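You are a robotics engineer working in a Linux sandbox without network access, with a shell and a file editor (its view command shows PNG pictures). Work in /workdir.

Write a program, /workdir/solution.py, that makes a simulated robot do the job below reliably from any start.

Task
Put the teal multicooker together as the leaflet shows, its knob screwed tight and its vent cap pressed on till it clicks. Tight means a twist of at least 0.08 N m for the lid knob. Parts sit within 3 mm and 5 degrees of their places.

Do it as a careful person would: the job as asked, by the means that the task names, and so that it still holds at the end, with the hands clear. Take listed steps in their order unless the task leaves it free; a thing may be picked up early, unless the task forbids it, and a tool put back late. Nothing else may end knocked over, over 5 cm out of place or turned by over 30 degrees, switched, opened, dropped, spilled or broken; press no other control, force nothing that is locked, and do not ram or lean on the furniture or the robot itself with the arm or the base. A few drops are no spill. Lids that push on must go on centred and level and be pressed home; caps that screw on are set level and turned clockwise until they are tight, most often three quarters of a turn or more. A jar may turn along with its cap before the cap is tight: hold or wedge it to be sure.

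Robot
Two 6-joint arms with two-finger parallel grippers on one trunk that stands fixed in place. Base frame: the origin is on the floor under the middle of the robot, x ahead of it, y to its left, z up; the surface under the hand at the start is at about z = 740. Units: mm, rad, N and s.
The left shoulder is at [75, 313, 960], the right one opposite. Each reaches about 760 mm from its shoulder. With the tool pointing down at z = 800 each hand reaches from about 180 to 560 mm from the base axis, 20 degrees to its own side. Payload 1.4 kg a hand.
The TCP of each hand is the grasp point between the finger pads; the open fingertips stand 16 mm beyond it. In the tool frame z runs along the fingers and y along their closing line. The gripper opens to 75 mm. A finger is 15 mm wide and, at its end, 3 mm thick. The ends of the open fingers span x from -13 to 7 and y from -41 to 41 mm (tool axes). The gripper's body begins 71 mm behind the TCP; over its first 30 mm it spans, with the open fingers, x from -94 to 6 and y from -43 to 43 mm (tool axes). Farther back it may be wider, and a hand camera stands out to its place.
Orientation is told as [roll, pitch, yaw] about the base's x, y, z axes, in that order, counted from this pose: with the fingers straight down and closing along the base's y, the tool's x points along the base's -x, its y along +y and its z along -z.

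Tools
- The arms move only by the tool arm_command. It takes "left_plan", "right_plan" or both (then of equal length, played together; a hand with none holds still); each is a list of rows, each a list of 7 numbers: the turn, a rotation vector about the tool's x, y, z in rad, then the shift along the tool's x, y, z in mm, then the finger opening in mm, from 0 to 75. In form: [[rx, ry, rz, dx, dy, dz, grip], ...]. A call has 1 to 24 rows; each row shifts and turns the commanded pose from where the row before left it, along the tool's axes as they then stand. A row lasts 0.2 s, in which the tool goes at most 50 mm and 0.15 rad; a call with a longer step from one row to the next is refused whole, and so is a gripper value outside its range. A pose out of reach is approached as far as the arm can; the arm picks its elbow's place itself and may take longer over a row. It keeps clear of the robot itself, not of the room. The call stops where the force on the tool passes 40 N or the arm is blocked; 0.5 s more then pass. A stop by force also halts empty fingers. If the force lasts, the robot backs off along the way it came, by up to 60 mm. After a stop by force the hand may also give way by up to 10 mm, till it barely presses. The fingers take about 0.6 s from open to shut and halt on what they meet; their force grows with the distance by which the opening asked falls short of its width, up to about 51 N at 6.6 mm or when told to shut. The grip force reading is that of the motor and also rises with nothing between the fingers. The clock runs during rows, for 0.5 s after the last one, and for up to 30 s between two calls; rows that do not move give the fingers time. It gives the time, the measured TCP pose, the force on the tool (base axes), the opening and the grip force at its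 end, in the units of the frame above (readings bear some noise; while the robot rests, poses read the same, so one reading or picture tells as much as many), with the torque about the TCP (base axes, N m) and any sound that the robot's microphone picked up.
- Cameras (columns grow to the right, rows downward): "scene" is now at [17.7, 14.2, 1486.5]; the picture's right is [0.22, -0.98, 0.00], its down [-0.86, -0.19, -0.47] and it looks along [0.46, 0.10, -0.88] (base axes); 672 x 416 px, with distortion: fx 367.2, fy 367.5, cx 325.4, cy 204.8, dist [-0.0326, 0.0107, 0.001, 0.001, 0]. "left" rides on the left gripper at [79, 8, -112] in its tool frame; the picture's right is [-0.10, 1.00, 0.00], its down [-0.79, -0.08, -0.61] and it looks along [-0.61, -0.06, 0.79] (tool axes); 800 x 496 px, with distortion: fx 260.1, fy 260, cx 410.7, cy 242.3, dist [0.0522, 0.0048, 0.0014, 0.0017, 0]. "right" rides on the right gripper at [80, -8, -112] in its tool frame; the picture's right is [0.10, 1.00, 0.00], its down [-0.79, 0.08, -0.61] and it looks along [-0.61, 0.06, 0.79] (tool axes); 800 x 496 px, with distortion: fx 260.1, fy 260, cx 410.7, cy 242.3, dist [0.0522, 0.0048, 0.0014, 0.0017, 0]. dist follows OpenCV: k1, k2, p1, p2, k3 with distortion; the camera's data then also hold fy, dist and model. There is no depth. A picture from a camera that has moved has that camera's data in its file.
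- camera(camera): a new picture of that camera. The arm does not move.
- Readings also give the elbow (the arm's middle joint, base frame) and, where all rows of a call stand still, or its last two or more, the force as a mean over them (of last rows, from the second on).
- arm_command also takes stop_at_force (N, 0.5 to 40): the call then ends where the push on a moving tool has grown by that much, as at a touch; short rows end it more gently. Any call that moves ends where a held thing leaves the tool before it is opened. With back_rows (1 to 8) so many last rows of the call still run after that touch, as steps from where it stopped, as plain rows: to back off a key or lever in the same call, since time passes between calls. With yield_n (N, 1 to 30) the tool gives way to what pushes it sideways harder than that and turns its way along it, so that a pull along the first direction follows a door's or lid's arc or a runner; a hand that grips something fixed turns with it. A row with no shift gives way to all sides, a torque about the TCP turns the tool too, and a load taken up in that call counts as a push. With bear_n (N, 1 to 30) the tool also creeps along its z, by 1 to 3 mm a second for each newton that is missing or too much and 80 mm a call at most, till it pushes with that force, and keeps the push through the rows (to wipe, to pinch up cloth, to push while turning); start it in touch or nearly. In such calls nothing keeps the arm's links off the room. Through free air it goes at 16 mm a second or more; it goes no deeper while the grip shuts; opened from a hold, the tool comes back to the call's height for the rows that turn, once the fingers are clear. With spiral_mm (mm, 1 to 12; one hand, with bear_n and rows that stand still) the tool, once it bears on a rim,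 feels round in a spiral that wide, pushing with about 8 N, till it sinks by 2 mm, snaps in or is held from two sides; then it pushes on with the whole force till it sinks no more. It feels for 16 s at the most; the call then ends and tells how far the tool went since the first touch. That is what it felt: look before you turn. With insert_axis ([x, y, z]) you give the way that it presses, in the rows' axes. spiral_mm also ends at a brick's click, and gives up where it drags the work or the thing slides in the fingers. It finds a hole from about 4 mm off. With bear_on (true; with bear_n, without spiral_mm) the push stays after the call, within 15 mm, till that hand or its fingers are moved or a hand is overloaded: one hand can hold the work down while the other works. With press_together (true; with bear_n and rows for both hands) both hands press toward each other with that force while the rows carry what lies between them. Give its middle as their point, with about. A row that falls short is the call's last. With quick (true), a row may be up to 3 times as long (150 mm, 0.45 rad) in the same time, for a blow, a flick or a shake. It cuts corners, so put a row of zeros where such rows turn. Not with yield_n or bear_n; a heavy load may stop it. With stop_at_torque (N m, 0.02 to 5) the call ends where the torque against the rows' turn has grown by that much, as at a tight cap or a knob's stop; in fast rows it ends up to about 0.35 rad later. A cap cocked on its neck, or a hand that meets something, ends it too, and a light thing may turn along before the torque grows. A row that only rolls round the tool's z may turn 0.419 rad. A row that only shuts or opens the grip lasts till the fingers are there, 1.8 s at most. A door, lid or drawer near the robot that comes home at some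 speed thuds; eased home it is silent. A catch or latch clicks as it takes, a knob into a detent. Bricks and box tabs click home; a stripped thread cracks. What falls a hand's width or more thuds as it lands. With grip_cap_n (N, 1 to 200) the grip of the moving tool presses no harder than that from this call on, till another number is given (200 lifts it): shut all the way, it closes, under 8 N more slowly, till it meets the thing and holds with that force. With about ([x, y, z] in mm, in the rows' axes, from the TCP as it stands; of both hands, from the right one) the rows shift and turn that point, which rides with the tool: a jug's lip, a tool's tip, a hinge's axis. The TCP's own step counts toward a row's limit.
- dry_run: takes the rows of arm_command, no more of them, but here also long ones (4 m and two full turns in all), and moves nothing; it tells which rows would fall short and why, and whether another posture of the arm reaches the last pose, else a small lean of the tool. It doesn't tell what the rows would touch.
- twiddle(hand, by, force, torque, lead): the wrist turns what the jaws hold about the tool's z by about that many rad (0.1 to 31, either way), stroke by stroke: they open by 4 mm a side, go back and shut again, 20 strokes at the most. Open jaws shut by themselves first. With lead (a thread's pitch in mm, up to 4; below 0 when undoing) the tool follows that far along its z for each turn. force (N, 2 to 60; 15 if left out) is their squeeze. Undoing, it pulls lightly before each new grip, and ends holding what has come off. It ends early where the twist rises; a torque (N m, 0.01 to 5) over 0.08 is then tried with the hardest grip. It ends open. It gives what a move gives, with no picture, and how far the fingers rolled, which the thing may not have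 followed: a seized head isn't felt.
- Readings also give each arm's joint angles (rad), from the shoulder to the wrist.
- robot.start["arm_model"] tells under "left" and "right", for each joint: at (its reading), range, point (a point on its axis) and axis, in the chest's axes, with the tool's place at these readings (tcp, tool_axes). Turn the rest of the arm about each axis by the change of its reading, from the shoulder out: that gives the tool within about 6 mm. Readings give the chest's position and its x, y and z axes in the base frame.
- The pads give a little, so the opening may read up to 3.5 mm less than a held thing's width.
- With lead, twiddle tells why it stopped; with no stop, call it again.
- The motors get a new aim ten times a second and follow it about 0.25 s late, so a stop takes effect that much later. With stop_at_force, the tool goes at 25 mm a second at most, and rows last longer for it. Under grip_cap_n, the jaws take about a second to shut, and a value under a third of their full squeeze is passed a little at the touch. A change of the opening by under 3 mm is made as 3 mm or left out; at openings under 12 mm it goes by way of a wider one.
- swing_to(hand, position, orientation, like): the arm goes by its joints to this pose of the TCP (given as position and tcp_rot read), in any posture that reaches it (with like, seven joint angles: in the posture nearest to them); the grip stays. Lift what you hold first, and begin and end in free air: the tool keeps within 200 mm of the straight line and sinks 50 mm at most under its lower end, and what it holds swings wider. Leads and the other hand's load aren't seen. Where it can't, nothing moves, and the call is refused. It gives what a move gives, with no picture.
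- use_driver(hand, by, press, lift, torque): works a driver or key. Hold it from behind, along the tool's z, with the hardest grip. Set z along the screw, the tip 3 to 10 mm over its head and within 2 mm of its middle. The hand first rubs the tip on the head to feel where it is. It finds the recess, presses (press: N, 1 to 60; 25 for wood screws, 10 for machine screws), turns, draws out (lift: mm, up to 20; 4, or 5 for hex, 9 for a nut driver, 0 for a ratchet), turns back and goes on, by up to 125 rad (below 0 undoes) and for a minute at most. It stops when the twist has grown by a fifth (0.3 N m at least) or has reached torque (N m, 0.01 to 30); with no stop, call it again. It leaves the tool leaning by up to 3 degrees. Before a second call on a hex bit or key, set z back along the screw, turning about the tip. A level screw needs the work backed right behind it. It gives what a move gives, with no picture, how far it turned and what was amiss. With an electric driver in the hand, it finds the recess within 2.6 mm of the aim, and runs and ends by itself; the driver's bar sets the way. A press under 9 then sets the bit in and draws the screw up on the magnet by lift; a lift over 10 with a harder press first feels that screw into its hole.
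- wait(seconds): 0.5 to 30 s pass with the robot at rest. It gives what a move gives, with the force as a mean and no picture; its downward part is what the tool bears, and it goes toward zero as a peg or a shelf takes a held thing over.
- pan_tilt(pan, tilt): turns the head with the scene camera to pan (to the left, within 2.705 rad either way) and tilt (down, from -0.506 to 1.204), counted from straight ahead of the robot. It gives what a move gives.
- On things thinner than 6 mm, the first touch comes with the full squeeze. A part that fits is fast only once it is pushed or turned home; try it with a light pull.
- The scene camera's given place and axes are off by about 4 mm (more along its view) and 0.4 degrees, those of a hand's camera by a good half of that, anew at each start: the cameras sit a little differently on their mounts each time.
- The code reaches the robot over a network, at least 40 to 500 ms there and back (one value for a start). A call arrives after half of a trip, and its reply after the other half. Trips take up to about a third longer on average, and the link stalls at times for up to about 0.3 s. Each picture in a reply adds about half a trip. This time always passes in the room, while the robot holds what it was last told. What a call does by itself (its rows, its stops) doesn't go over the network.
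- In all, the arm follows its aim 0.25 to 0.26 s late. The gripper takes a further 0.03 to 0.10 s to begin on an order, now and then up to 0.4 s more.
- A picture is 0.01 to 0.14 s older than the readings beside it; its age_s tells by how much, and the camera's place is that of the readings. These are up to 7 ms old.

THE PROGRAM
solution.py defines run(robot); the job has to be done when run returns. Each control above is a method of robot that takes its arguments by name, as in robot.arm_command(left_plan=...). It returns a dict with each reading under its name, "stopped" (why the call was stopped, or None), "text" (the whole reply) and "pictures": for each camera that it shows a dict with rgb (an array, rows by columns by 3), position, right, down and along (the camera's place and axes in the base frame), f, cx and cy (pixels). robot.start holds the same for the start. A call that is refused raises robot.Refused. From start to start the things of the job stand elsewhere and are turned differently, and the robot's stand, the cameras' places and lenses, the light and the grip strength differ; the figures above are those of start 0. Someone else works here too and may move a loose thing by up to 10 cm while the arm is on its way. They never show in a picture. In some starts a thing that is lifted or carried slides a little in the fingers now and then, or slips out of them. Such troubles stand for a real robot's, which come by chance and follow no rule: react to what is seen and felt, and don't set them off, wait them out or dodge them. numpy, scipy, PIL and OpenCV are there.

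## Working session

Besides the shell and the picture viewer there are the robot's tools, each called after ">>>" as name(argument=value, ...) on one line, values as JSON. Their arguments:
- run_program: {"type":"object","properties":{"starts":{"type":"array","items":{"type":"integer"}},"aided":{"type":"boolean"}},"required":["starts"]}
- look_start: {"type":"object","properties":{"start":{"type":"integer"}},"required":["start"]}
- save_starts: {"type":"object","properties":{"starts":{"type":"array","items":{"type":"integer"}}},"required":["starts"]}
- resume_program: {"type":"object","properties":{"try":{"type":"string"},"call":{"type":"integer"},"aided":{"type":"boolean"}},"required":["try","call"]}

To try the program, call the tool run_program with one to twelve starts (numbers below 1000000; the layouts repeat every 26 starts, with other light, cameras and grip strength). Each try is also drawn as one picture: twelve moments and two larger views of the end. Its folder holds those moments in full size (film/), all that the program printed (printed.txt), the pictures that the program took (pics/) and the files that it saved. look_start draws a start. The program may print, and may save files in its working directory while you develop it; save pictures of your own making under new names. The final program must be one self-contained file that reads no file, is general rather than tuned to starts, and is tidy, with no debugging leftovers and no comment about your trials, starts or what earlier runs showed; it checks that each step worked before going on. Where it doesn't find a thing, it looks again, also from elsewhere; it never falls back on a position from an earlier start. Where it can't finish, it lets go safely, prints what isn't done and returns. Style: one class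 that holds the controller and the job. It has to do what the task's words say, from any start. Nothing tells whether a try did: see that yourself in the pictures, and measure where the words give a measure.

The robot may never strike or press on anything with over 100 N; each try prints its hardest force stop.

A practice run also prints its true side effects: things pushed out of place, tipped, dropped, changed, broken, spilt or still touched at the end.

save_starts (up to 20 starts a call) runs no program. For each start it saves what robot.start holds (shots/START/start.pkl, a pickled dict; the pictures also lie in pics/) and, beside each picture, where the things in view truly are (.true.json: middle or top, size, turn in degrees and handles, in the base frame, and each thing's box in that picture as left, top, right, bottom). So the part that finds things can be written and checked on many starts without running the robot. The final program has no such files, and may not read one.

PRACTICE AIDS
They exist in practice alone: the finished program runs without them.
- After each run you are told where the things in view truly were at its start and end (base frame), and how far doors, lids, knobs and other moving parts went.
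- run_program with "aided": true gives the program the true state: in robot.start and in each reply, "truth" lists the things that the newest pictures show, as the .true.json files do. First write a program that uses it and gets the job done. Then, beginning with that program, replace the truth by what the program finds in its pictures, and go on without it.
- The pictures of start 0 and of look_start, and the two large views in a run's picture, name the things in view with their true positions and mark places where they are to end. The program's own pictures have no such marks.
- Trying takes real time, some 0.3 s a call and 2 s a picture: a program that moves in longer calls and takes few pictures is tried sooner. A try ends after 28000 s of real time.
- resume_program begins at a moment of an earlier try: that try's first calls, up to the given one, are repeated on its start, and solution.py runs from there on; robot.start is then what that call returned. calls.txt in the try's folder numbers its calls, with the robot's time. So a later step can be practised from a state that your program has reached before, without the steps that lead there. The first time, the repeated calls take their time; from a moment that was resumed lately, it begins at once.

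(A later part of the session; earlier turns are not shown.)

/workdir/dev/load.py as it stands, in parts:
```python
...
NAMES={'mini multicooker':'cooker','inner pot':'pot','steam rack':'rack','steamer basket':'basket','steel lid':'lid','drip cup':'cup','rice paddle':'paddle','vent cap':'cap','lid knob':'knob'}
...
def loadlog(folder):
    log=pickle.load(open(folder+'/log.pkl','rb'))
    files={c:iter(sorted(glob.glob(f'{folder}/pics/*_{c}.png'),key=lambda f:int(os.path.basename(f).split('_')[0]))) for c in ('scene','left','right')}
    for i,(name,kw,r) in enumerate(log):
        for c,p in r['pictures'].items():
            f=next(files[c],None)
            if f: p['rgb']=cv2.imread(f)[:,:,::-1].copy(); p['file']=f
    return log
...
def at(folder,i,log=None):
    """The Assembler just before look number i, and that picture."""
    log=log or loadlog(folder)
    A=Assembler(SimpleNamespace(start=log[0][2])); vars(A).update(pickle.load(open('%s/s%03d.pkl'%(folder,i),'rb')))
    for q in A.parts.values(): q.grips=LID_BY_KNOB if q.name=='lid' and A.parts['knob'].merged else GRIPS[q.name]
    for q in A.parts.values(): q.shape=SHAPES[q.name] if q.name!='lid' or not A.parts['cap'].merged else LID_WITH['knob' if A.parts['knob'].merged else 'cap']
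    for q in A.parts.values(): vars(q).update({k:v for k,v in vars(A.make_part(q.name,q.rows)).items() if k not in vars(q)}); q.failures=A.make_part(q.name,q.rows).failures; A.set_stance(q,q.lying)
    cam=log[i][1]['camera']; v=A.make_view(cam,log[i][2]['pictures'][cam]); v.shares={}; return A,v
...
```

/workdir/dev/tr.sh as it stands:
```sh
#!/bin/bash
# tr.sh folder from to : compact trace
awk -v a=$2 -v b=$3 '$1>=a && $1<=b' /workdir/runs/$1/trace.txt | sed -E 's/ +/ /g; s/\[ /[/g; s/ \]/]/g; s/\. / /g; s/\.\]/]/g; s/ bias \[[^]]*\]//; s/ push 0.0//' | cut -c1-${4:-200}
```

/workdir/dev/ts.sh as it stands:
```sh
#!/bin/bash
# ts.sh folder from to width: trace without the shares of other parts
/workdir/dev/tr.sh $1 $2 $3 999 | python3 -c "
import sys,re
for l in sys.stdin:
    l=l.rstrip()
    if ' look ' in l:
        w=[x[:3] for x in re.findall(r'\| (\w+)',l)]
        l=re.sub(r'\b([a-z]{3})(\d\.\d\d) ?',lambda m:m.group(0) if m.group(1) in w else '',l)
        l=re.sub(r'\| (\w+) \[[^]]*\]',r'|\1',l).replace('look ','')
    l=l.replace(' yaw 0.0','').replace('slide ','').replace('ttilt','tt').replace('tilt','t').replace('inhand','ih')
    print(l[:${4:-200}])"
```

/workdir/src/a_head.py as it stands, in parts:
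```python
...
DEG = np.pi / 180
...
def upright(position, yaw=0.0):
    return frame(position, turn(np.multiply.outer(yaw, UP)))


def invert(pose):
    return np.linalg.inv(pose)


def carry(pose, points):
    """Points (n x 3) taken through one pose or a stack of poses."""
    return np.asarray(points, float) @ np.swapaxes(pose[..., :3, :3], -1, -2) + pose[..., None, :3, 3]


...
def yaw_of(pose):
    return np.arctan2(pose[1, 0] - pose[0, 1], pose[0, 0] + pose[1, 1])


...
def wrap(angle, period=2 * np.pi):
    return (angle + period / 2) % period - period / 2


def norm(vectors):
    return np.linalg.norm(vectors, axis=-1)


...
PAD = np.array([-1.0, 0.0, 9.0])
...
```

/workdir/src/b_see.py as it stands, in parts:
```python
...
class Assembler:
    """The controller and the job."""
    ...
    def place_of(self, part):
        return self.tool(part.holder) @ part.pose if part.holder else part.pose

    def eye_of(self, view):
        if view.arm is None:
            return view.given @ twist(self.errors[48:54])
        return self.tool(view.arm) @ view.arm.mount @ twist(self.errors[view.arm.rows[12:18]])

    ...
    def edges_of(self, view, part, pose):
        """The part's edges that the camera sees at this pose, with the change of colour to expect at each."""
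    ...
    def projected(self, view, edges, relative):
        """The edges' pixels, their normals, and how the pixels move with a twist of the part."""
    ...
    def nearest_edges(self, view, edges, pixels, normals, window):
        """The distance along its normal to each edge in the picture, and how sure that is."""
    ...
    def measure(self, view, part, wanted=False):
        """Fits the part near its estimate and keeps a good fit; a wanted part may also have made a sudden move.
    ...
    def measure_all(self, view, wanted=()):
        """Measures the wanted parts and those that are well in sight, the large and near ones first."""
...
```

View /workdir/v.png

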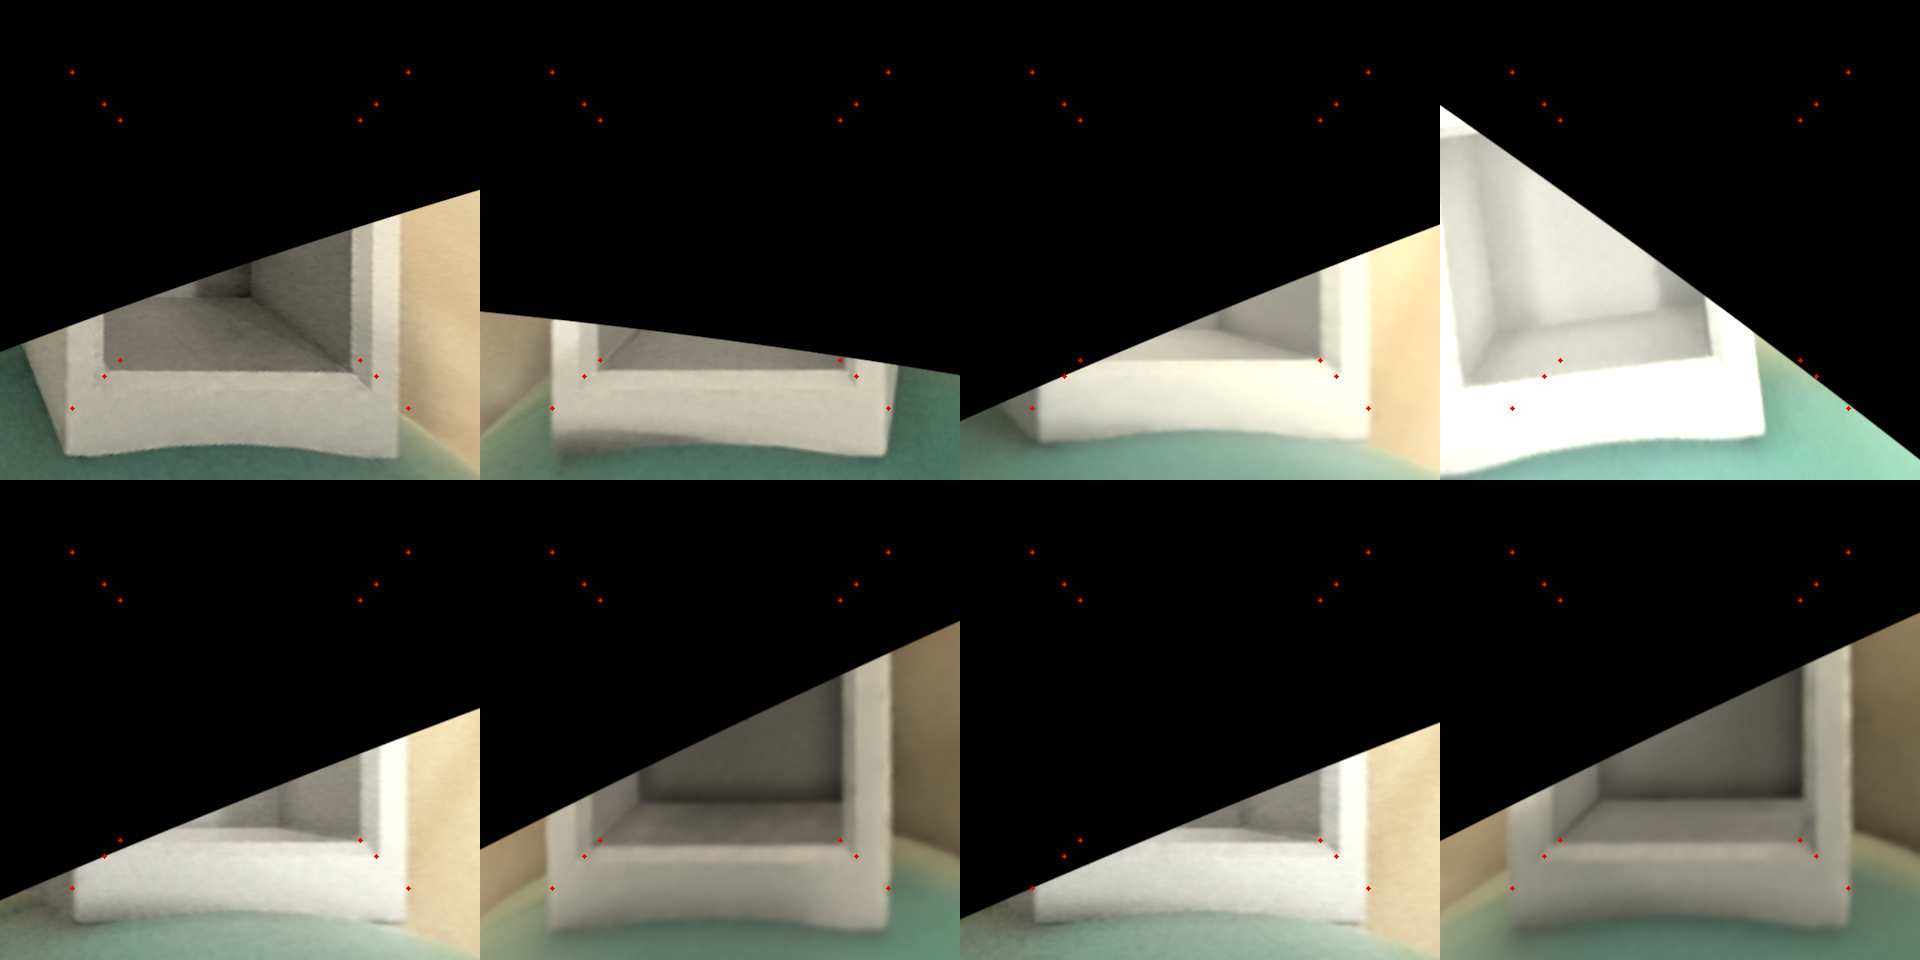

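```bash
cd /workdir; cat > dev/t36.py <<'E'
"""in-hand estimate of the cup or paddle at its first look over the holder, against the pads and the truth"""
exec(open('/workdir/dev/load.py').read())
import re
name=sys.argv[1]
for f in sys.argv[2:]:
    log=pickle.load(open(f+'/log.pkl','rb')); L=open(f+'/trace.txt').read().split('\n')
    for k,l in enumerate(L):
        if 'INSERT '+name not in l: continue
        looks=[]
        for m in L[k+1:]:
            if 'LETGO' in m or 'STAND' in m or 'RECOVER' in m: break
            if ' look ' in m: looks.append(int(m.split()[0]))
        if len(looks)<3: continue
        st=pickle.load(open(f+'/s%03d.pkl'%looks[2],'rb')); p=st['parts'][name]; T=invert(p.pose); c=T[:3,1]
        A=Assembler(SimpleNamespace(start=log[0][2])) if 0 else None
        errs=[]
        for i in looks[:-1]:
            ll=[m for m in L if m.split()[:2]==[str(i),'look']][0]; d=re.findall(r'dyaw (\S+)',ll)
            if len(d)==2: errs.append(int(d[0])-int(d[1]))
        pads=carry(T,[PAD])[0]
        print(f.split('/')[-1][:3]+'s'+f.split('start')[1], looks[0], p.holder.hand[0],'n',len(looks)-2,'tilt %.0f'%(np.arccos(-T[2,2])/DEG),'yaw vs pads %.1f'%(wrap(np.arctan2(c[1],c[0]),90*DEG)/DEG),'roll %.1f'%(np.arcsin(c[2])/DEG),'y %.1f'%carry(p.pose,[(0,0,pads[2])])[0][1],'true dyaw %.1f'%np.mean(errs), 'gap %.1f'%p.holder.gap)
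E
python3 dev/t36.py cup runs/03[245]_* runs/031_* runs/030_* 2>&1 | tail -50
```

```text
032s119 424 l n 1 tilt 40 yaw vs pads -1.2 roll -0.5 y -0.6 true dyaw 1.0 gap 29.2
034s105 466 l n 1 tilt 40 yaw vs pads -2.5 roll -0.3 y 0.8 true dyaw 2.0 gap 29.1
034s109 468 r n 1 tilt 40 yaw vs pads 0.1 roll -0.0 y -0.5 true dyaw 0.0 gap 29.2
034s111 427 l n 1 tilt 39 yaw vs pads -0.0 roll -0.6 y -0.3 true dyaw 0.0 gap 29.1
034s127 495 l n 2 tilt 41 yaw vs pads -1.4 roll -0.4 y -0.0 true dyaw 1.0 gap 29.1
034s139 448 l n 8 tilt 41 yaw vs pads -0.8 roll -0.7 y 0.2 true dyaw 0.7 gap 29.0
034s148 419 l n 7 tilt 33 yaw vs pads -1.1 roll -0.6 y -0.1 true dyaw 1.9 gap 29.0
034s148 524 l n 7 tilt 46 yaw vs pads 0.8 roll -0.3 y -0.1 true dyaw -0.2 gap 29.0
034s148 622 l n 7 tilt 33 yaw vs pads 0.1 roll -0.5 y 0.5 true dyaw 0.1 gap 29.1
034s148 720 l n 1 tilt 47 yaw vs pads 0.2 roll -0.6 y 0.0 true dyaw -0.5 gap 29.1
034s154 489 l n 8 tilt 40 yaw vs pads -0.2 roll 0.2 y 0.9 true dyaw 0.2 gap 29.1
035s114 617 l n 1 tilt 46 yaw vs pads -0.1 roll 0.6 y 0.6 true dyaw 0.0 gap 29.1
035s148 443 l n 1 tilt 32 yaw vs pads -0.3 roll -0.3 y -0.2 true dyaw 0.0 gap 29.1
035s160 499 l n 7 tilt 40 yaw vs pads -1.5 roll -0.2 y -0.6 true dyaw 2.1 gap 29.2
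035s160 601 l n 7 tilt 60 yaw vs pads -0.8 roll 0.2 y -0.4 true dyaw 0.9 gap 29.2
035s162 453 r n 7 tilt 40 yaw vs pads 1.2 roll 0.2 y -0.1 true dyaw -181.0 gap 28.8
035s162 560 r n 7 tilt 60 yaw vs pads -0.9 roll -0.2 y 0.1 true dyaw -178.9 gap 29.2
035s164 465 l n 7 tilt 40 yaw vs pads -1.4 roll -0.1 y 0.1 true dyaw 1.9 gap 29.1
035s167 435 l n 9 tilt 46 yaw vs pads 0.3 roll -0.1 y -0.7 true dyaw -0.2 gap 29.0
035s167 564 l n 7 tilt 32 yaw vs pads -1.0 roll 0.1 y -0.7 true dyaw 1.5 gap 29.0
035s167 673 l n 7 tilt 60 yaw vs pads -0.6 roll -0.1 y -0.2 true dyaw 1.0 gap 29.0
035s168 436 l n 7 tilt 40 yaw vs pads -1.2 roll -0.4 y -0.3 true dyaw 1.4 gap 29.2
035s182 418 l n 1 tilt 40 yaw vs pads -0.9 roll -0.2 y 0.2 true dyaw 1.0 gap 29.1
035s184 491 r n 1 tilt 40 yaw vs pads 1.9 roll 0.1 y 0.3 true dyaw -1.5 gap 29.1
Traceback (most recent call last):
  File "/workdir/dev/t36.py", line 6, in <module>
    log=pickle.load(open(f+'/log.pkl','rb')); L=open(f+'/trace.txt').read().split('\n')
                    ~~~~^^^^^^^^^^^^^^^^^^^
FileNotFoundError: [Errno 2] No such file or directory: 'runs/031_*/log.pkl'
```

```bash
cd /workdir; cat dev/resume.py; ls dev; cat dev/p13.py; sed -n 500,508p runs/035_start160/calls.txt | cut -c1-200; python3 dev/t36.py paddle runs/03[245]_* 2>&1 | tail -30
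```

```text
def restore(robot, folder, i):
    """The Assembler as it was just before look i of an earlier try (resume at call i - 1)."""
    rec = Recorder(robot)
    log = pickle.load(open("/workdir/runs/%s/log.pkl" % folder, "rb"))
    A = Assembler(SimpleNamespace(start=log[0][2])); A.robot = rec
    vars(A).update(pickle.load(open("/workdir/runs/%s/s%03d.pkl" % (folder, i), "rb")))
    for q in A.parts.values():
        q.grips = LID_BY_KNOB if q.name == "lid" and A.parts["knob"].merged else GRIPS[q.name]
        q.shape = SHAPES[q.name] if q.name != "lid" or not A.parts["cap"].merged else LID_WITH["knob" if A.parts["knob"].merged else "cap"]
    for q in A.parts.values(): vars(q).update({k:v for k,v in vars(A.make_part(q.name,q.rows)).items() if k not in vars(q)}); q.failures=A.make_part(q.name,q.rows).failures; A.set_stance(q,q.lying)
    rec.log = [("start", {}, log[0][2])] + [("x", {}, {"pictures": {}})] * (i - 1)
    instrument(A, rec); A.h0 = np.eye(3); A.searched = True
    return A, rec
base.py
cams.pkl
cams2.pkl
crop.py
dbg.py
ed.py
events.py
f1.py
f2.py
fit.py
g.json
ins.py
lib.py
load.py
mos.py
moves.py
p1.py
p10.py
p11.py
p12.py
p13.py
p2.py
p3.py
p4.py
p5.py
p6.py
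p7.py
p8.py
p9.py
rec.py
refine.py
resume.py
s1.py
s2.py
s3.py
shares.py
show.py
slips.py
sum.sh
t1.py
t10.py
t11.py
t12.py
t13.py
t14.py
t15.py
t16.py
t17.py
t18.py
t19.py
t2.py
t20.py
t21.py
t22.py
t23.py
t24.py
t25.py
t26.py
t27.py
t28.py
t29.py
t3.py
t30.py
t31.py
t32.py
t33.py
t34.py
t35.py
t36.py
t4.py
t5.py
t6.py
t7.py
t8.py
t9.py
tr.sh
ts.sh


def run(robot):
    rec = Recorder(robot)
    A = Assembler(rec); instrument(A, rec)
    try:
        for hand in HANDS:
            A.measure_fingers(A.make_view(hand, robot.start["pictures"][hand]))
        A.call("pan_tilt", pan=0.05, tilt=1.0)
        for name in LYING:
            p = A.parts[name]

            def topple():
                A.survey(p)
                taking = A.taking_costs(p) + np.resize(np.where(A.TILTS < 30 * DEG, 20, 0), len(A.grasps_of(p).grips))
                m = A.best_move(p, taking, np.zeros_like(taking), [0])
                if not A.take(m): return False
                arm = m.arm; t0 = A.tool(arm)
                pad = carry(t0, [PAD])[0]
                for ang in (75, 65, 55, 45, 35):
                    T = t0 @ frame(PAD) @ frame(axes=turn((0, ang * DEG, 0))) @ frame(-PAD)
                    b = A.hand_balls(50)
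                    low = min(carry(T @ p.pose, p.shape.corners)[:, 2].min(), (carry(T, b[:, :3])[:, 2] - b[:, 3]).min())
                    T = shifted(T, (TABLE_Z + 4 - low) * UP)
                    if np.isfinite(A.strain(arm, A.joints_to_reach(arm, T))): break
                A.slide(arm, shifted(T, 15 * UP)); A.slide(arm, T)
                A.release(arm); A.forget(p); A.back_off(arm, 70)
                A.log("TOPPLED", name, ang)
                return True

            def right():
                A.survey(p)
                t = A.T.get(name, {}); A.log("TRUE", name, t.get("centre"), t.get("tilt"), t.get("yaw"), "believed lying" if p.lying else "believed up")
                if not p.lying and not p.holder: return True
                m = A.plan(p)
                if A.take(m):
                    m = A.plan(m.part, direct=m.part is p)
                    A.stand_up(m) if m.spot is None else A.stand_down(m)
                return False
            if A.complete(topple): print(name, A.complete(right), A.T[name].get("tilt"))
        A.complete(A.empty_hands)
    finally:
        rec.save()
500 787.9 s arm_command
501 788.7 s arm_command
502 789.5 s arm_command
503 789.6 s camera
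504 791.0 s arm_command
505 791.8 s arm_command
506 792.6 s arm_command
507 793.7 s arm_command
508 794.7 s arm_command
032s119 455 l n 1 tilt 24 yaw vs pads -0.6 roll -0.0 y -0.2 true dyaw 0.5 gap 3.2
034s105 505 l n 1 tilt 16 yaw vs pads -0.8 roll 0.1 y 0.6 true dyaw 0.0 gap 3.0
034s109 500 l n 1 tilt 8 yaw vs pads -0.7 roll -0.0 y -0.0 true dyaw 1.5 gap 3.0
034s111 464 l n 1 tilt 9 yaw vs pads 0.7 roll -0.3 y -0.0 true dyaw -1.5 gap 3.1
034s127 542 l n 1 tilt 32 yaw vs pads -1.0 roll 0.3 y 0.4 true dyaw 0.5 gap 3.1
034s139 554 l n 1 tilt 16 yaw vs pads -1.2 roll 0.0 y 0.7 true dyaw 0.5 gap 3.2
034s148 758 l n 1 tilt 8 yaw vs pads 0.2 roll -0.1 y 0.5 true dyaw 0.0 gap 2.9
034s154 596 l n 1 tilt 17 yaw vs pads -1.1 roll -0.1 y 0.5 true dyaw 0.5 gap 3.1
035s114 654 l n 1 tilt 16 yaw vs pads -0.1 roll -0.1 y 0.4 true dyaw 0.0 gap 3.0
035s148 480 l n 1 tilt 9 yaw vs pads 0.0 roll -0.0 y 0.0 true dyaw -1.0 gap 2.9
035s164 567 l n 1 tilt 17 yaw vs pads -0.9 roll -0.1 y 0.1 true dyaw 0.0 gap 3.2
035s168 526 l n 1 tilt 40 yaw vs pads -0.6 roll 0.0 y -0.4 true dyaw 1.0 gap 3.1
035s182 455 l n 1 tilt 17 yaw vs pads -0.4 roll -0.4 y 0.3 true dyaw 0.0 gap 3.1
035s184 528 l n 9 tilt 0 yaw vs pads 0.3 roll 0.0 y 0.8 true dyaw -0.9 gap 3.1
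```

```bash
cd /workdir; grep -E "FOUND|RECOVER|STAND|SETDOWN|TAKE" runs/035_start162/trace.txt | sed -E 's/ +/ /g' | cut -c1-140 | head -24; grep -oE "^ *[0-9]+ look \w+|\| cooker [^|]*dyaw \S+" runs/035_start162/trace.txt | paste -sd' ' | sed -E 's/ ([0-9]+ look)/\n\1/g' | grep cooker | sed -E 's/ +/ /g' | head -12 | cut -c1-150
```

```text
 4 FOUND scene rack [ 533.8 -193. 740. ] up yaw 0 share 0.98 [538.0, -189.0, 765.0]
 4 FOUND scene lid [ 406.7 -378.4 740. ] up yaw 1 share 0.90 [410.0, -375.0, 763.0]
 4 FOUND scene pot [306.6 348.6 740. ] up yaw 0 share 0.76 [310.0, 351.0, 782.0]
 4 FOUND scene cooker [392.4 46.4 740. ] up yaw -58 share 0.85 [396.0, 50.0, 792.0]
 4 FOUND scene basket [552.2 302.1 740. ] up yaw -0 share 0.83 [557.0, 305.0, 763.0]
 4 FOUND scene knob [ 585.2 -330.7 740. ] up yaw 0 share 0.99 [590.0, -329.0, 755.0]
 4 FOUND scene cap [ 426.8 -161.1 740. ] up yaw 0 share 0.90 [432.0, -159.0, 749.0]
 4 FOUND scene cup [423.7 470.8 740. ] up yaw 27 share 0.98 [428.0, 472.0, 766.0]
 4 FOUND scene paddle [609.6 97.9 740. ] up yaw 118 share 0.81 [613.0, 99.0, 807.0]
 5 TAKE pot left cost 1.9 heading 45 kind 0 tilt 8 spot None yaw 300 t 44
 38 TAKE rack right cost 0.7 heading 15 kind 0 tilt 24 spot None yaw 270 t 52
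 68 TAKE rack left cost 2.6 heading 285 kind 1 tilt 16 spot None yaw 270 t 58
102 TAKE basket left cost 1.0 heading 15 kind 1 tilt 16 spot None yaw 195 t 63
135 TAKE lid right cost 1.0 heading 315 kind 0 tilt 24 spot None yaw 0 t 69
140 TAKE lid right cost 4.9 heading 45 kind 0 tilt -8 spot None yaw 0 t 69
174 TAKE cap right cost 2.1 heading 30 kind 0 tilt 24 spot None yaw 270 t 75
207 TAKE cap left cost 1.2 heading 270 kind 0 tilt 8 spot None yaw 0 t 78
228 TAKE knob right cost 1.4 heading 0 kind 0 tilt 32 spot None yaw 285 t 81
258 TAKE knob left cost 3.6 heading 0 kind 0 tilt 16 spot None yaw -165 t 84
273 TAKE knob left cost 3.6 heading 165 kind 0 tilt 16 spot None yaw -165 t 86
288 TAKE knob left cost 3.6 heading 330 kind 0 tilt 16 spot None yaw -165 t 89
302 TAKE knob left cost 3.6 heading 135 kind 0 tilt 16 spot None yaw -165 t 91
316 TAKE knob left cost 3.6 heading 300 kind 0 tilt 16 spot None yaw -165 t 93
332 TAKE knob left cost 3.6 heading 105 kind 0 tilt 16 spot None yaw -165 t 95
19 look left | cooker [389.9 51.9 740. ] ERR [-3.9 3.3 2.4] ttilt 0 dyaw -178 
21 look left | cooker [389.8 52.1 740. ] ERR [-4. 3.5 2.4] ttilt 0 dyaw -179 
32 look left | cooker [389.8 52.1 740. ] ERR [-4. 3.5 2.4] ttilt 0 dyaw -179 
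35 look left | cooker [390. 52. 740.] ERR [-3.8 3.4 2.4] ttilt 0 dyaw -179 
52 look right | cooker [391.3 53. 740. ] ERR [-2.5 4.4 2.4] ttilt 0 dyaw -180 
54 look right | cooker [391.3 53. 740. ] ERR [-2.5 4.4 2.4] ttilt 0 dyaw -180 
62 look right | cooker [391.4 52.9 740. ] ERR [-2.4 4.3 2.4] ttilt 0 dyaw -180 
66 look right | cooker [391.5 52.9 740. ] ERR [-2.3 4.3 2.4] ttilt 0 dyaw -180 
81 look left | cooker [391.8 52.6 740. ] ERR [-2. 3.9 2.4] ttilt 0 dyaw 180 
83 look left | cooker [391.7 52.7 740. ] ERR [-2.1 4.1 2.4] ttilt 0 dyaw 180 
93 look left | cooker [391.6 52.6 740. ] ERR [-2.2 3.9 2.4] ttilt 0 dyaw 180 
99 look left | cooker [391.5 52.8 740. ] ERR [-2.3 4.2 2.4] ttilt 0 dyaw 180
```

```bash
cd /workdir; grep -E "FOUND|RECOVER|STAND|SETDOWN|TAKE|INSERT" runs/035_start185/trace.txt | sed -E 's/ +/ /g' | cut -c1-140 | tail -n +9 | head -40; echo; grep -E "RECOVER|STAND|SETDOWN|TAKE|fingers" runs/035_start114/trace.txt | sed -E 's/ +/ /g' | cut -c1-140 | head -30
```

```text
 4 FOUND scene paddle [466.3 470.9 740. ] up yaw 136 share 0.84 [471.0, 470.0, 807.0]
 4 TAKE cooker left cost 20.2 heading 270 kind 0 tilt 16 spot [412.5 50. ] yaw 75 t 26
 6 RECOVER Setback: the cooker isn't where it was.
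 9 FOUND scene cooker [608.3 -20.7 740. ] up yaw 173 share 0.77 [607.0, -24.0, 792.0]
 9 TAKE cooker left cost 22.0 heading 195 kind 1 tilt 40 spot [412.5 50. ] yaw 60 t 49
 14 TAKE cooker right cost 20.1 heading 0 kind 0 tilt 32 spot [412.5 60. ] yaw 60 t 70
 26 STAND cooker
 28 SETDOWN cooker [412.5 60. ]
 41 TAKE pot left cost 1.8 heading 345 kind 0 tilt 8 spot None yaw 240 t 100
 53 INSERT pot
 74 TAKE rack right cost 1.9 heading 15 kind 0 tilt 32 spot None yaw 330 t 105
 86 INSERT rack
113 TAKE basket left cost 1.5 heading 45 kind 1 tilt 16 spot None yaw 240 t 110
129 INSERT basket
198 STAND basket
200 SETDOWN basket [487.5 315. ]
209 RECOVER Setback: the basket didn't go in.
212 TAKE basket left cost 1.6 heading 0 kind 0 tilt 0 spot None yaw 195 t 119
226 INSERT basket
297 STAND basket
300 SETDOWN basket [487.5 315. ]
310 RECOVER Setback: the basket didn't go in.
313 TAKE basket left cost 2.0 heading 45 kind 1 tilt 32 spot None yaw 225 t 131
324 INSERT basket
399 STAND basket
401 SETDOWN basket [557.5 315. ]
411 RECOVER Setback: the basket didn't go in.
414 TAKE basket left cost 3.6 heading 45 kind 1 tilt 46 spot None yaw 225 t 145
421 RECOVER Setback: the basket isn't where it was.
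424 FOUND scene basket [564. 313.7 740. ] up yaw 0 share 0.88 [566.0, 311.0, 763.0]
424 TAKE basket left cost 5.6 heading 15 kind 1 tilt 46 spot None yaw 255 t 147
436 INSERT basket
438 RECOVER Setback: the pot isn't where it was.
441 INSERT basket
443 RECOVER Setback: the pot isn't where it was.
446 STAND basket
449 SETDOWN basket [592.5 35. ]
461 TAKE basket right cost 3.5 heading 75 kind 0 tilt 40 spot None yaw 255 t 156
474 INSERT basket
476 RECOVER Setback: the pot isn't where it was.

 43 TAKE cooker left cost 50.8 heading 345 kind 0 tilt -8 spot [497.5 100. ] yaw 105 t 30
 46 RECOVER Setback: the cooker isn't where it was.
 54 TAKE cooker left cost 45.3 heading 135 kind 1 tilt -24 spot [467.5 70. ] yaw 90 t 46
 73 fingers 0 17.1
 74 fingers 34 34.4
 74 RECOVER Setback: the grasp on the cooker missed.
 77 TAKE cooker left cost 46.2 heading 135 kind 1 tilt -24 spot [467.5 70. ] yaw 90 t 59
 96 fingers 0 16.7
 97 fingers 34 34.0
 97 RECOVER Setback: the grasp on the cooker missed.
100 TAKE cooker left cost 50.1 heading 135 kind 1 tilt -24 spot [497.5 100. ] yaw 90 t 70
120 fingers 0 16.5
121 fingers 34 33.8
121 RECOVER Setback: the grasp on the cooker missed.
124 TAKE cooker left cost 48.9 heading 330 kind 0 tilt 16 spot [427.5 50. ] yaw 30 t 81
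133 fingers 0 14.0
137 STAND cooker
140 SETDOWN cooker [427.5 50. ]
147 fingers 27.0 27.2
152 TAKE pot left cost 1.8 heading 345 kind 1 tilt 8 spot None yaw 345 t 97
158 RECOVER Setback: the pot isn't where it was.
161 TAKE pot left cost 2.3 heading 345 kind 1 tilt 24 spot None yaw 315 t 100
170 fingers 0 3.0
190 fingers 18 18.4
195 TAKE rack right cost 1.8 heading 15 kind 0 tilt 32 spot None yaw 0 t 107
205 fingers 0 14.8
228 fingers 27.8 27.9
232 TAKE rack left cost 2.7 heading 300 kind 1 tilt 16 spot None yaw 0 t 111
240 fingers 0 14.8
261 fingers 27.8 27.8
```

```bash
cd /workdir; dev/ts.sh 035_start162 5 22 200 | grep -v miss; echo; dev/ts.sh 035_start185 86 142 200; echo; dev/ts.sh 035_start114 54 74 170
```

```text
 5 scene 
 5 TAKE pot left cost 1.9 heading 45 kind 0 t 8 spot None yaw 300 t 44
 6 travel left [-6.6 17.3 205.4 81 150.8 71.5]
 7 left pot0.67 |pot ERR [-5.1 3.4 0.5] tt 0
 9 left pot0.63 |pot ERR [-5.1 3 0.5] tt 0
 11 left pot0.66 |pot ERR [-5.1 2.9 0.5] tt 0
 13 fingers 0 3.2
 14 left pot0.64 |pot ih [8.6 64.5 85.2] [-0.4 -0 0.1] ERR [-5.5 2.8 -0.1] tt 0
 16 left pot0.72 |pot ih [8.4 64.7 85.4] [-0.6 -0.1 0.1] ERR [-5.6 3.3 0.8] tt 1
 16 INSERT pot
 18 travel left [83.4 43.4 137.6 113.6 163.4 -47.2]
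 19 left coo0.76 pot0.85 |pot off [1.4 -1.1 80.8] t 1.2 ih [8.5 64.2 85.6] [-0.2 0.1 0.4] ERR [-6.9 1.3 0.8] tt 1 |cooker ERR [-3.9 3.3 2.4] tt 0 dyaw -178
 21 left coo0.68 pot0.84 |pot off [0.1 -1.5 72.4] t 0.3 ih [8.5 64.1 85.6] [-0.2 0.1 0.4] ERR [-6.8 1.6 0.4] tt 0 |cooker ERR [-4 3.5 2.4] tt 0 dyaw -179

 86 right rac0.85 |rack ih [15 0 34.6] [0 0.3 -0] ERR [2.4 0.6 4.2] tt 1
 86 INSERT rack
 87 travel right [78.6 56.8 137.4 66.1 156.1 -0.3]
 88 right coo0.72 rac0.89 pot0.70 |rack off [1.9 1.2 105.3] t 0.8 ih [16.9 0.2 37.4] [-0.2 0.3 0.2] ERR [1 1.4 5.4] tt 1 |cooker ERR [-0.2 1.6 2.4] tt 0 dyaw 0 |pot off [-0.4 -0.6 0.2] t 0.1 ERR [0.2 
 89 r miss [0.2 0.4 2.1] push 0.5 off [0.2 0.4 90.7] t 0.4
 90 right coo0.79 rac0.89 pot0.73 |rack off [0.5 0.6 90.5] t 0.3 ih [17.1 0.2 37.7] [-0.2 0.3 0.3] ERR [0.7 2.2 5.7] tt 1 |cooker ERR [-0.3 1.6 2.4] tt 0 dyaw 0 |pot off [-0.4 -0.3 0.3] t 0.2 ERR [0.2
 91 r miss [-0.4 0.2 0.6] push 0.5 off [-0.4 0.2 88.1] t 0.1
 92 r miss [-0.5 1.1 0.7] push 0.5 off [-0.5 1.1 85.2] t 0.2
 93 r miss [-0.6 -0.8 -1.5] push 0.5 off [-0.6 -0.8 82.1] t 0.4
 94 r miss [-0.6 -0.8 -0.9] push 0.5 off [-0.6 -0.8 82.2] t 0.4
 95 r miss [0.9 1.1 0] push 0.5 off [0.9 1.1 83.1] t 0.2
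 96 r miss [0.3 0.1 -2.7] push 0.5 off [0.3 0.1 80.4] t 0.1
 97 r miss [0.2 -1.8 -3] push 0.5 off [0.2 -1.8 80.1] t 0.4
 98 r miss [0.1 0.3 0] push 0.5 off [0.1 0.3 83.1] t 0.2
 99 r miss [0.5 0.1 2.7] push 0.5 off [0.5 0.1 76.3] t 0.1
100 r miss [-0.7 -1.9 1.2] off [-0.7 -1.9 57.6] t 0.1
101 r miss [-1.1 0.1 1.8] off [-1.1 0.1 38.1] t 0.1
102 r miss [0.1 -0.6 0.5] off [0.1 -0.6 16.8] t 0.2
103 r miss [-0.3 0.8 0.4] off [-0.3 0.8 5.4] t 0.1
104 right coo0.54 pot0.84 |rack off [0 1.8 5.6] t 0.4 ih [17.1 0.2 37.8] [-0.2 0.3 0.3] ERR [1.2 2.5 4.9] tt 1 |cooker ERR [-0.2 1.4 2.4] tt 0 dyaw 0 |pot off [-0.4 0.2 0.4] t 0.2 ERR [0.2 2 0.4] tt 0
105 r miss [-0.5 0.6 0] off [-0.5 0.6 1.8] t 0.4
106 r miss [-0.8 -0.1 -1] off [-0.8 -0.1 0.8] t 0.1
107 r miss [-0.5 -0.6 -0.8] off [-0.5 -0.6 1] t 0.2
107 LETGO
108 fingers 28.0 27.8
110 right coo0.61 pot0.84 rac0.90 |cooker ERR [-0.2 1.5 2.4] tt 0 dyaw 0 |pot off [-0.3 0.4 0.5] t 0.3 ERR [0.4 2.3 0.5] tt 0 |rack off [-0.9 -0.2 -0] t 0.3 ERR [0.7 2.9 4.4] tt 0
112 scene 
112 CENTRED rack True [-1.3 -0.4] true [-1.8 -1.2] [-0.8 -0.2]
113 scene 
113 TAKE basket left cost 1.5 heading 45 kind 1 t 16 spot None yaw 240 t 110
114 travel left [-6 95.1 100.5 94.9 142 74.5]
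115 left bas0.93 |basket ERR [-0.9 3.3 0] tt 0
116 l miss [0.3 0.2 2.5] push -0.0
117 left bas0.90 |basket ERR [-0.8 3.5 0] tt 0
118 l miss [1 0.5 2.3] push -0.0
119 left bas0.84 |basket ERR [-0.7 3.5 0] tt 0
120 l miss [0.1 1.7 -0.4] push -0.0
121 l miss [0.7 1.3 -1.6] push -0.0
122 l miss [-1.2 0.3 -4.4] push -0.0
123 l miss [-2.4 -1.3 -4] push -0.0
124 l miss [-0.3 1.5 0.9] push -0.0
125 l miss [0.4 -0.4 0.5] push -0.0
126 fingers 0 3.8
127 left bas0.73 |basket ih [6.9 -64.8 40.1] [0.3 0.6 -0.1] ERR [-1.1 2 -0.4] tt 1
128 l miss [0.1 0.8 -2.3] push 0.7
129 left bas0.77 |basket ih [6 -65.1 39.2] [1 0.3 -0.3] ERR [-1.2 2 1.1] tt 1
129 INSERT basket
131 travel left [46.8 40.8 153.5 89.4 152.8 23.8]
132 left coo0.78 bas0.85 pot0.54 |basket off [-1 0.3 41.3] t 1.6 ih [8.4 -65 40.6] [0.5 2.5 -0.2] ERR [0.8 1.7 0.3] tt 2 |cooker ERR [-0.4 1.3 2.4] tt 0 dyaw 0 |pot off [-0.4 0.3 0.5] t 0.3 ERR [0.1 2
133 l miss [-0.1 0.2 -2.8] push 0.7 off [-0.1 0.2 23.2] t 0.4
134 left coo0.78 bas0.85 pot1.00 |basket off [-3.9 4 22.1] t 0.6 ih [8.5 -64.9 40.6] [0.6 2.7 -0.2] ERR [-0.1 2.5 1.1] tt 1 |cooker ERR [-0.3 1.3 2.4] tt 0 dyaw 0 |pot off [3.4 -3.7 0.6] t 0.3 ERR [4 
135 l miss [-1.4 1.4 1.6] push 0.7 off [-1.4 1.4 22.6] t 0.2
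136 l miss [-0.1 0.7 1.1] push 0.7 off [-0.1 0.7 21.6] t 0.1
137 l miss [0.3 0.2 0.4] push 0.7 off [0.3 0.2 20.9] t 0.1
138 l miss [4.1 -2.7 6] push 0.7 off [4.1 -2.7 17] t 1.0
139 l miss [5 -0.1 5.2] push -2.0 off [5 -0.1 16.2] t 1.2
140 l miss [-1.3 -0.1 -3.6] push 0.7 off [-1.3 -0.1 22.4] t 0.2
141 l miss [0.4 -0.7 0.1] push 0.7 off [0.4 -0.7 26.1] t 0.0
142 left coo0.73 bas0.86 pot0.95 |basket off [-5 5.5 26] t 0.2 ih [8.6 -65 40.5] [0.7 2.8 -0.2] ERR [-0.3 1.6 0] tt 0 |cooker ERR [-0.3 1.2 2.4] tt 0 dyaw 0 |pot off [9.5 -9.1 0.6] t 0.3 ERR [10.1 -8.

 54 right 
 54 FOUND right cup [682.4 503.9 740] up yaw 61 share 0.81 [680.0, 502.0, 766.0]
 54 TAKE cooker left cost 45.3 heading 135 kind 1 t -24 spot [467.5 70] yaw 90 t 46
 56 travel left [16.6 89 101.8 135.3 192 99.5]
 57 left coo0.87 |cooker ERR [2.4 -1.9 2.4] tt 0 dyaw 0
 58 l miss [1.1 1 1.5]
 59 left coo0.87 |cooker ERR [2.4 -1.9 2.4] tt 0 dyaw 0
 60 l miss [2.1 -0.4 8.6]
 61 l miss [3.4 -3 6.4]
 62 l miss [2.3 -3.7 4.9]
 63 l miss [2.6 -3.1 4.8]
 64 l miss [2.8 -3.3 4.6]
 65 l miss [2.4 -3.4 4.4]
 66 left coo0.87 |cooker ERR [2.5 -1.7 2.4] tt 0 dyaw 0
 67 l miss [3.2 -2.7 5.1]
 68 l miss [2.5 -3.5 4.1]
 69 l miss [3 -2.7 3.7]
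 70 l miss [2.7 -2.6 3.6]
 71 l miss [2.7 -2.6 3.5]
 72 l miss [2.8 -2.6 3.5]
 73 fingers 0 17.1
 74 fingers 34 34.4
 74 RECOVER Setback: the grasp on the cooker missed.
```

```bash
cd /workdir; cp -r src dev/src_lying; cat > dev/t37.py <<'E'
"""all accepted jumps, replayed, with their evidence and the truth"""
exec(open('/workdir/dev/load.py').read())
for f in sys.argv[1:]:
    log=None; S=sorted(glob.glob(f+'/s*.pkl'),key=lambda s:int(os.path.basename(s)[1:-4])); st=[pickle.load(open(s,'rb')) for s in S]
    for s,a,b in zip(S,st,st[1:]):
        i=int(os.path.basename(s)[1:-4])
        for n,p in a['parts'].items():
            q=b['parts'][n]
            if p.pose is None or q.pose is None or bool(p.holder)!=bool(q.holder) or p.seated!=q.seated or not (p.holder or p.seated): continue
            P,Q=p.pose,q.pose
            if p.seated and not p.holder:
                if a['parts']['cooker'].pose is None or b['parts']['cooker'].pose is None: continue
                P,Q=invert(a['parts']['cooker'].pose)@P,invert(b['parts']['cooker'].pose)@Q
            d=norm((P-Q)[:3,3])
            if d<2.5: continue
            log=log or loadlog(f)
            if i>=len(log) or log[i][0]!='camera': continue
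            A,v=at(f,i,log); part=A.parts[n]; fits=[]; bf=A.best_fit
            def spy(view,pt,cover,tries):
                r=bf(view,pt,cover,tries)
                if pt is part: fits.append(r)
                return r
            A.best_fit=spy
            T={NAMES[t['name']]:t for t in log[i][2].get('truth',[]) if t['name'] in NAMES}
            def err():
                if n not in T: return np.nan
                e=carry(A.place_of(part),[part.shape.middle])[0]-T[n]['centre']; e[2]-={'rack':4.4,'lid':9*A.parts['knob'].merged}.get(n,0); return norm(e)
            e0=err(); A.measure_all(v,[n,'cooker'] if v.arm else [])
            D=lambda r:'%.2f/%5.1f/%3.0f'%(r.share,r.support,r.support/(r.share-.5+1e-9)) if r else 'None'
            print(f.split('/')[-1].replace('_start','s'),i,n,'held' if p.holder else 'seat','d %.1f'%d,' '.join(map(D,fits)),'err %.1f -> %.1f'%(e0,err()),flush=True)
E
(python3 dev/t37.py runs/035_* > /tmp/j1.txt 2>&1 &  python3 dev/t37.py runs/034_* runs/032_* runs/03[01]_start* > /tmp/j2.txt 2>&1; wait); wc -l /tmp/j?.txt; cat /tmp/j1.txt /tmp/j2.txt | awk 'NF>=12' | head -90
```

```text
  32 /tmp/j1.txt
  18 /tmp/j2.txt
  50 total
035s114 134 cooker held d 2.7 0.61/ 25.6/227 0.68/ 39.9/218 err 4.3 -> 4.1
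035s114 175 pot held d 2.8 0.71/ 19.4/ 91 0.76/ 22.1/ 86 err 2.6 -> 2.2
035s148 391 lid seat d 2.8 0.67/ 25.4/153 0.67/ 25.3/153 err 2.5 -> 2.5
035s160 12 cooker held d 2.8 0.69/ 41.9/225 0.55/ 10.5/215 err 1.9 -> 4.1
035s162 273 knob seat d 2.9 0.91/ 22.8/ 56 err 7.1 -> 4.5
035s167 14 cooker held d 5.6 0.64/ 30.7/222 0.63/ 28.3/224 err 4.9 -> 2.8
035s167 454 cup held d 16.4 0.57/  5.2/ 73 0.86/ 10.8/ 30 err 2.1 -> 16.9
035s167 457 cup held d 10.6 0.14/-18.4/ 51 0.85/ 18.9/ 54 err 17.6 -> 7.3
035s167 489 cup held d 6.3 0.40/ 13.4/-134 0.75/ 17.9/ 73 err 6.4 -> 0.9
035s168 14 cooker held d 4.7 0.82/ 58.4/183 err 3.5 -> 2.6
035s168 117 basket held d 3.3 0.88/ 31.0/ 83 err 6.4 -> 5.0
035s182 14 cooker held d 2.9 0.67/ 39.2/232 0.67/ 40.3/232 err 5.7 -> 7.5
035s182 80 rack held d 4.7 0.78/ 29.8/107 err 10.6 -> 6.8
035s182 148 lid held d 2.6 0.71/ 30.9/147 0.74/ 35.5/147 err 5.5 -> 4.6
035s184 15 pot held d 5.9 0.52/  2.0/112 0.81/ 34.0/111 err 6.2 -> 5.8
035s184 21 pot held d 2.5 0.84/ 26.9/ 79 err 2.5 -> 4.1
035s184 491 cup held d 3.7 0.69/ 20.1/107 0.68/ 18.7/102 err 7.6 -> 3.3
035s185 22 cooker held d 4.2 0.79/ 56.1/195 err 5.7 -> 2.8
035s185 51 pot held d 3.9 0.77/ 29.7/111 err 3.6 -> 3.3
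035s185 88 rack held d 3.4 0.89/ 42.9/110 err 5.3 -> 2.0
035s185 132 basket held d 2.8 0.85/ 29.1/ 83 err 3.7 -> 2.1
035s185 134 pot seat d 5.5 0.32/ -5.1/ 28 1.00/  5.5/ 11 err 2.0 -> 4.5
035s185 142 pot seat d 8.2 0.12/-11.5/ 30 0.95/  4.2/  9 err 5.0 -> 13.2
035s185 149 pot seat d 6.8 0.08/-11.8/ 28 0.67/  2.9/ 17 err 13.2 -> 20.0
035s185 179 pot seat d 2.9 0.50/  0.1/ 23 0.52/  0.4/ 23 err 20.0 -> 23.1
035s185 223 basket held d 6.5 0.26/-20.5/ 86 0.96/ 36.5/ 79 err 9.3 -> 3.4
035s185 436 basket held d 5.6 0.39/-14.1/130 0.58/ 10.0/129 err 3.9 -> 2.6
035s185 443 basket held d 3.2 0.57/  9.0/121 0.61/ 12.9/122 err 3.0 -> 1.7
034s105 16 cooker held d 4.6 0.69/ 43.8/234 0.71/ 48.8/233 err 7.1 -> 9.8
034s105 321 knob seat d 2.6 0.90/ 23.6/ 59 err 7.5 -> 7.3
034s111 13 cooker held d 3.0 0.66/ 33.8/208 0.67/ 34.5/208 err 6.6 -> 8.8
034s111 118 basket held d 3.0 0.94/ 41.2/ 93 err 4.1 -> 4.7
034s111 427 cup held d 3.0 0.68/ 19.5/107 0.70/ 21.9/108 err 4.0 -> 2.9
034s114 88 pot held d 3.7 0.63/ 10.1/ 77 0.69/ 14.6/ 78 err 5.9 -> 2.5
034s127 15 cooker held d 2.7 0.67/ 36.3/215 0.63/ 26.7/212 err 9.8 -> 8.8
034s127 167 basket held d 3.1 0.80/ 26.6/ 87 err 7.6 -> 6.4
034s139 17 pot held d 6.8 0.26/-25.5/108 0.69/ 20.0/107 err 10.0 -> 6.8
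034s139 91 basket held d 2.6 0.67/ 15.9/ 95 0.84/ 33.0/ 97 err 2.3 -> 3.6
034s154 18 cooker held d 5.2 0.68/ 41.3/233 0.69/ 44.7/234 err 8.5 -> 4.1
034s154 46 pot held d 2.6 0.72/ 25.5/115 0.73/ 26.5/115 err 4.2 -> 5.0
032s119 13 cooker held d 4.3 0.65/ 31.7/211 0.61/ 22.4/210 err 8.2 -> 6.4
032s25 25 pot held d 7.8 0.65/ 10.2/ 66 0.71/ 13.4/ 65 err 3.0 -> 2.9
032s25 57 pot held d 7.0 0.59/  6.2/ 67 0.58/  5.0/ 66 err 8.1 -> 7.5
032s25 168 pot held d 5.3 0.60/  5.7/ 57 0.72/ 12.2/ 55 err 12.9 -> 13.3
032s25 198 pot held d 3.6 0.72/ 21.1/ 94 0.71/ 19.2/ 93 err 8.2 -> 6.8
032s25 214 pot seat d 3.5 0.82/ 22.0/ 68 err 4.3 -> 5.3
```

```bash
cd /workdir; cat > dev/t38.py <<'E'
"""front/back evidence of the cooker in each of the first views"""
exec(open('/workdir/dev/load.py').read())
def support(A,v,p,pose):
    e=A.edges_of(v,p,pose)
    if len(e.points)<5: return 0.
    px,n,_=A.projected(v,e,invert(A.eye_of(v))@pose); off,sure=A.nearest_edges(v,e,px,n,2)
    return e.trust@(sure*(np.abs(off)<1.1)-0.5)
for f in sys.argv[1:]:
    if not os.path.exists(f+'/log.pkl'): continue
    log=loadlog(f); out=[]
    for s in sorted(glob.glob(f+'/s*.pkl'),key=lambda s:int(os.path.basename(s)[1:-4])):
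        i=int(os.path.basename(s)[1:-4])
        if i>=len(log) or log[i][0]!='camera': continue
        c=pickle.load(open(s,'rb'))['parts']['cooker']
        T={NAMES[t['name']]:t for t in log[i][2].get('truth',[]) if t['name'] in NAMES}
        if c.pose is None or 'cooker' not in T: continue
        A,v=at(f,i,log); c=A.parts['cooker']; sh=A.measure(v,c,True)
        if not sh or sh<0.6: continue
        P=A.place_of(c); d=support(A,v,c,P)-support(A,v,c,P@upright((0,0,0),np.pi))
        if abs(wrap(yaw_of(P)-T['cooker']['yaw']*DEG))>1.5: d=-d
        out.append('%s%+.0f'%(v.camera[0].upper() if v.camera=='scene' else '',d))
        if len(out)>=22: break
    print(f.split('/')[-1].replace('_start','s'),' '.join(out),flush=True)
E
(python3 dev/t38.py runs/035_* > /tmp/j1.txt 2>&1 &  python3 dev/t38.py runs/034_* runs/032_*  > /tmp/j2.txt 2>&1; wait); cat /tmp/j1.txt /tmp/j2.txt
```

```text
035s114 +25 +21 +9 +8 +6 +13 +11 +29 +31 +15 +13 +58 +49 +24 S+24 +51 +49 +31 S+6 +49 +55 +35
035s148 +27 +37 +30 +52 +51 +43 +25 S+29 S+31 +6 +7 +7 +7 +9 +44 +42 +60 +54 S+31 S+28 +1 +16
035s160 +4 +7 +12 +7 +32 +35 +13 S+22 S+28 +0 +4 S+24 S+25 S+26 +48 +47 +35 +8 S+25 S+25 +27 S+22
035s162 S+15 +5 +7 +6 S+16 S+14 +0 +0 +5 S+16 +6 -6 -7 -10 -4 -5 -9 +2 S+18 S+13 S+19 +12
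035s164 +36 +37 +29 +13 +14 +20 +41 S+22 S+23 +7 +10 S+25 S+25 S+24 +20 +13 +2 +24 +22 S+23 +7 +13
035s167 +60 +56 +55 +46 +52 +62 +71 S+26 S+26 +32 +32 +30 +32 +37 +16 +16 +26 +33 S+26 S+24 +5 +7
035s168 +33 +46 +32 +42 +38 +40 +59 S+40 S+40 +19 +11 +17 +3 +10 +26 S+41 S+38 -1 -4 +21 S+40 S+38
035s182 +9 +11 +10 +30 +35 +10 S+17 S+19 +4 +36 +43 +21 +16 +17 +23 +19 S+15 S+17 +1 +2 +14 S+20
035s184 S+10 +57 +47 +39 +35 +38 +18 +19 +20 S+13 S+13 +0 +1 -0 -0 +1 +27 S+12 S+13 +49 +43 +56
035s185 +15 S+15 +23 +21 +28 +3 +22 +22 +12 S+15 S+18 +49 +41 +25 +45 +42 +29 +27 +24 +38 S+19 S+17
034s105 +7 +11 +11 +5 +9 +15 +13 S+22 S+21 +20 +24 +23 +24 +25 +30 +25 +31 +19 S+29 S+24 -0 +43
034s109 +11 +14 +28 +29 +30 +31 +10 S+23 S+25 S+24 +12 +14 +10 S+22 +9 +13 +11 +11 +11 +4 +8 +12
034s111 +16 +6 +6 +7 +11 +10 +12 S+39 S+40 +26 +25 +9 +18 +26 +13 +12 S+42 S+42 +3 +9 +24 S+43
034s114 +24 +23 +12 +8 +12 +13 +11 +33 +31 +25 +36 +36 +7 +19 +16 +48 S+26 S+27 +33 +32 +23 +26
034s127 +30 +50 +49 +61 +47 +52 +54 +59 +56 +55 +57 +51 S+18 S+20 S+18 +3 +6 +8 S+21 S+21 +2 +5
034s139 S+27 +10 +25 +26 +27 +36 +33 +27 +32 +49 S+25 S+24 +3 +8 S+26 S+27 S+25 S+23 +16 S+23 S+25 +26
034s148 +24 +31 +33 +44 +42 +28 +34 S+24 S+27 +9 +10 +8 +9 +9 +51 +51 +64 +59 S+31 S+30 +0 +0
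034s154 +12 S+16 +38 +41 +57 +57 +53 +64 +72 S+35 S+39 +25 +27 +28 +18 +30 +20 +20 +28 S+41 S+38 S+39
032s119 +37 +23 +18 +8 +17 +28 +41 S+25 S+24 +13 +6 +9 +12 +11 +8 S+20 S+21 S+25 S+24 +15 +19 S+24
032s25 +20 S+31 +5 +2 +10 +6 -3 +45 +53 +37 +41 +48 +44 +34 +43 +35 +37 +33 +42 +40 +33 +4
```

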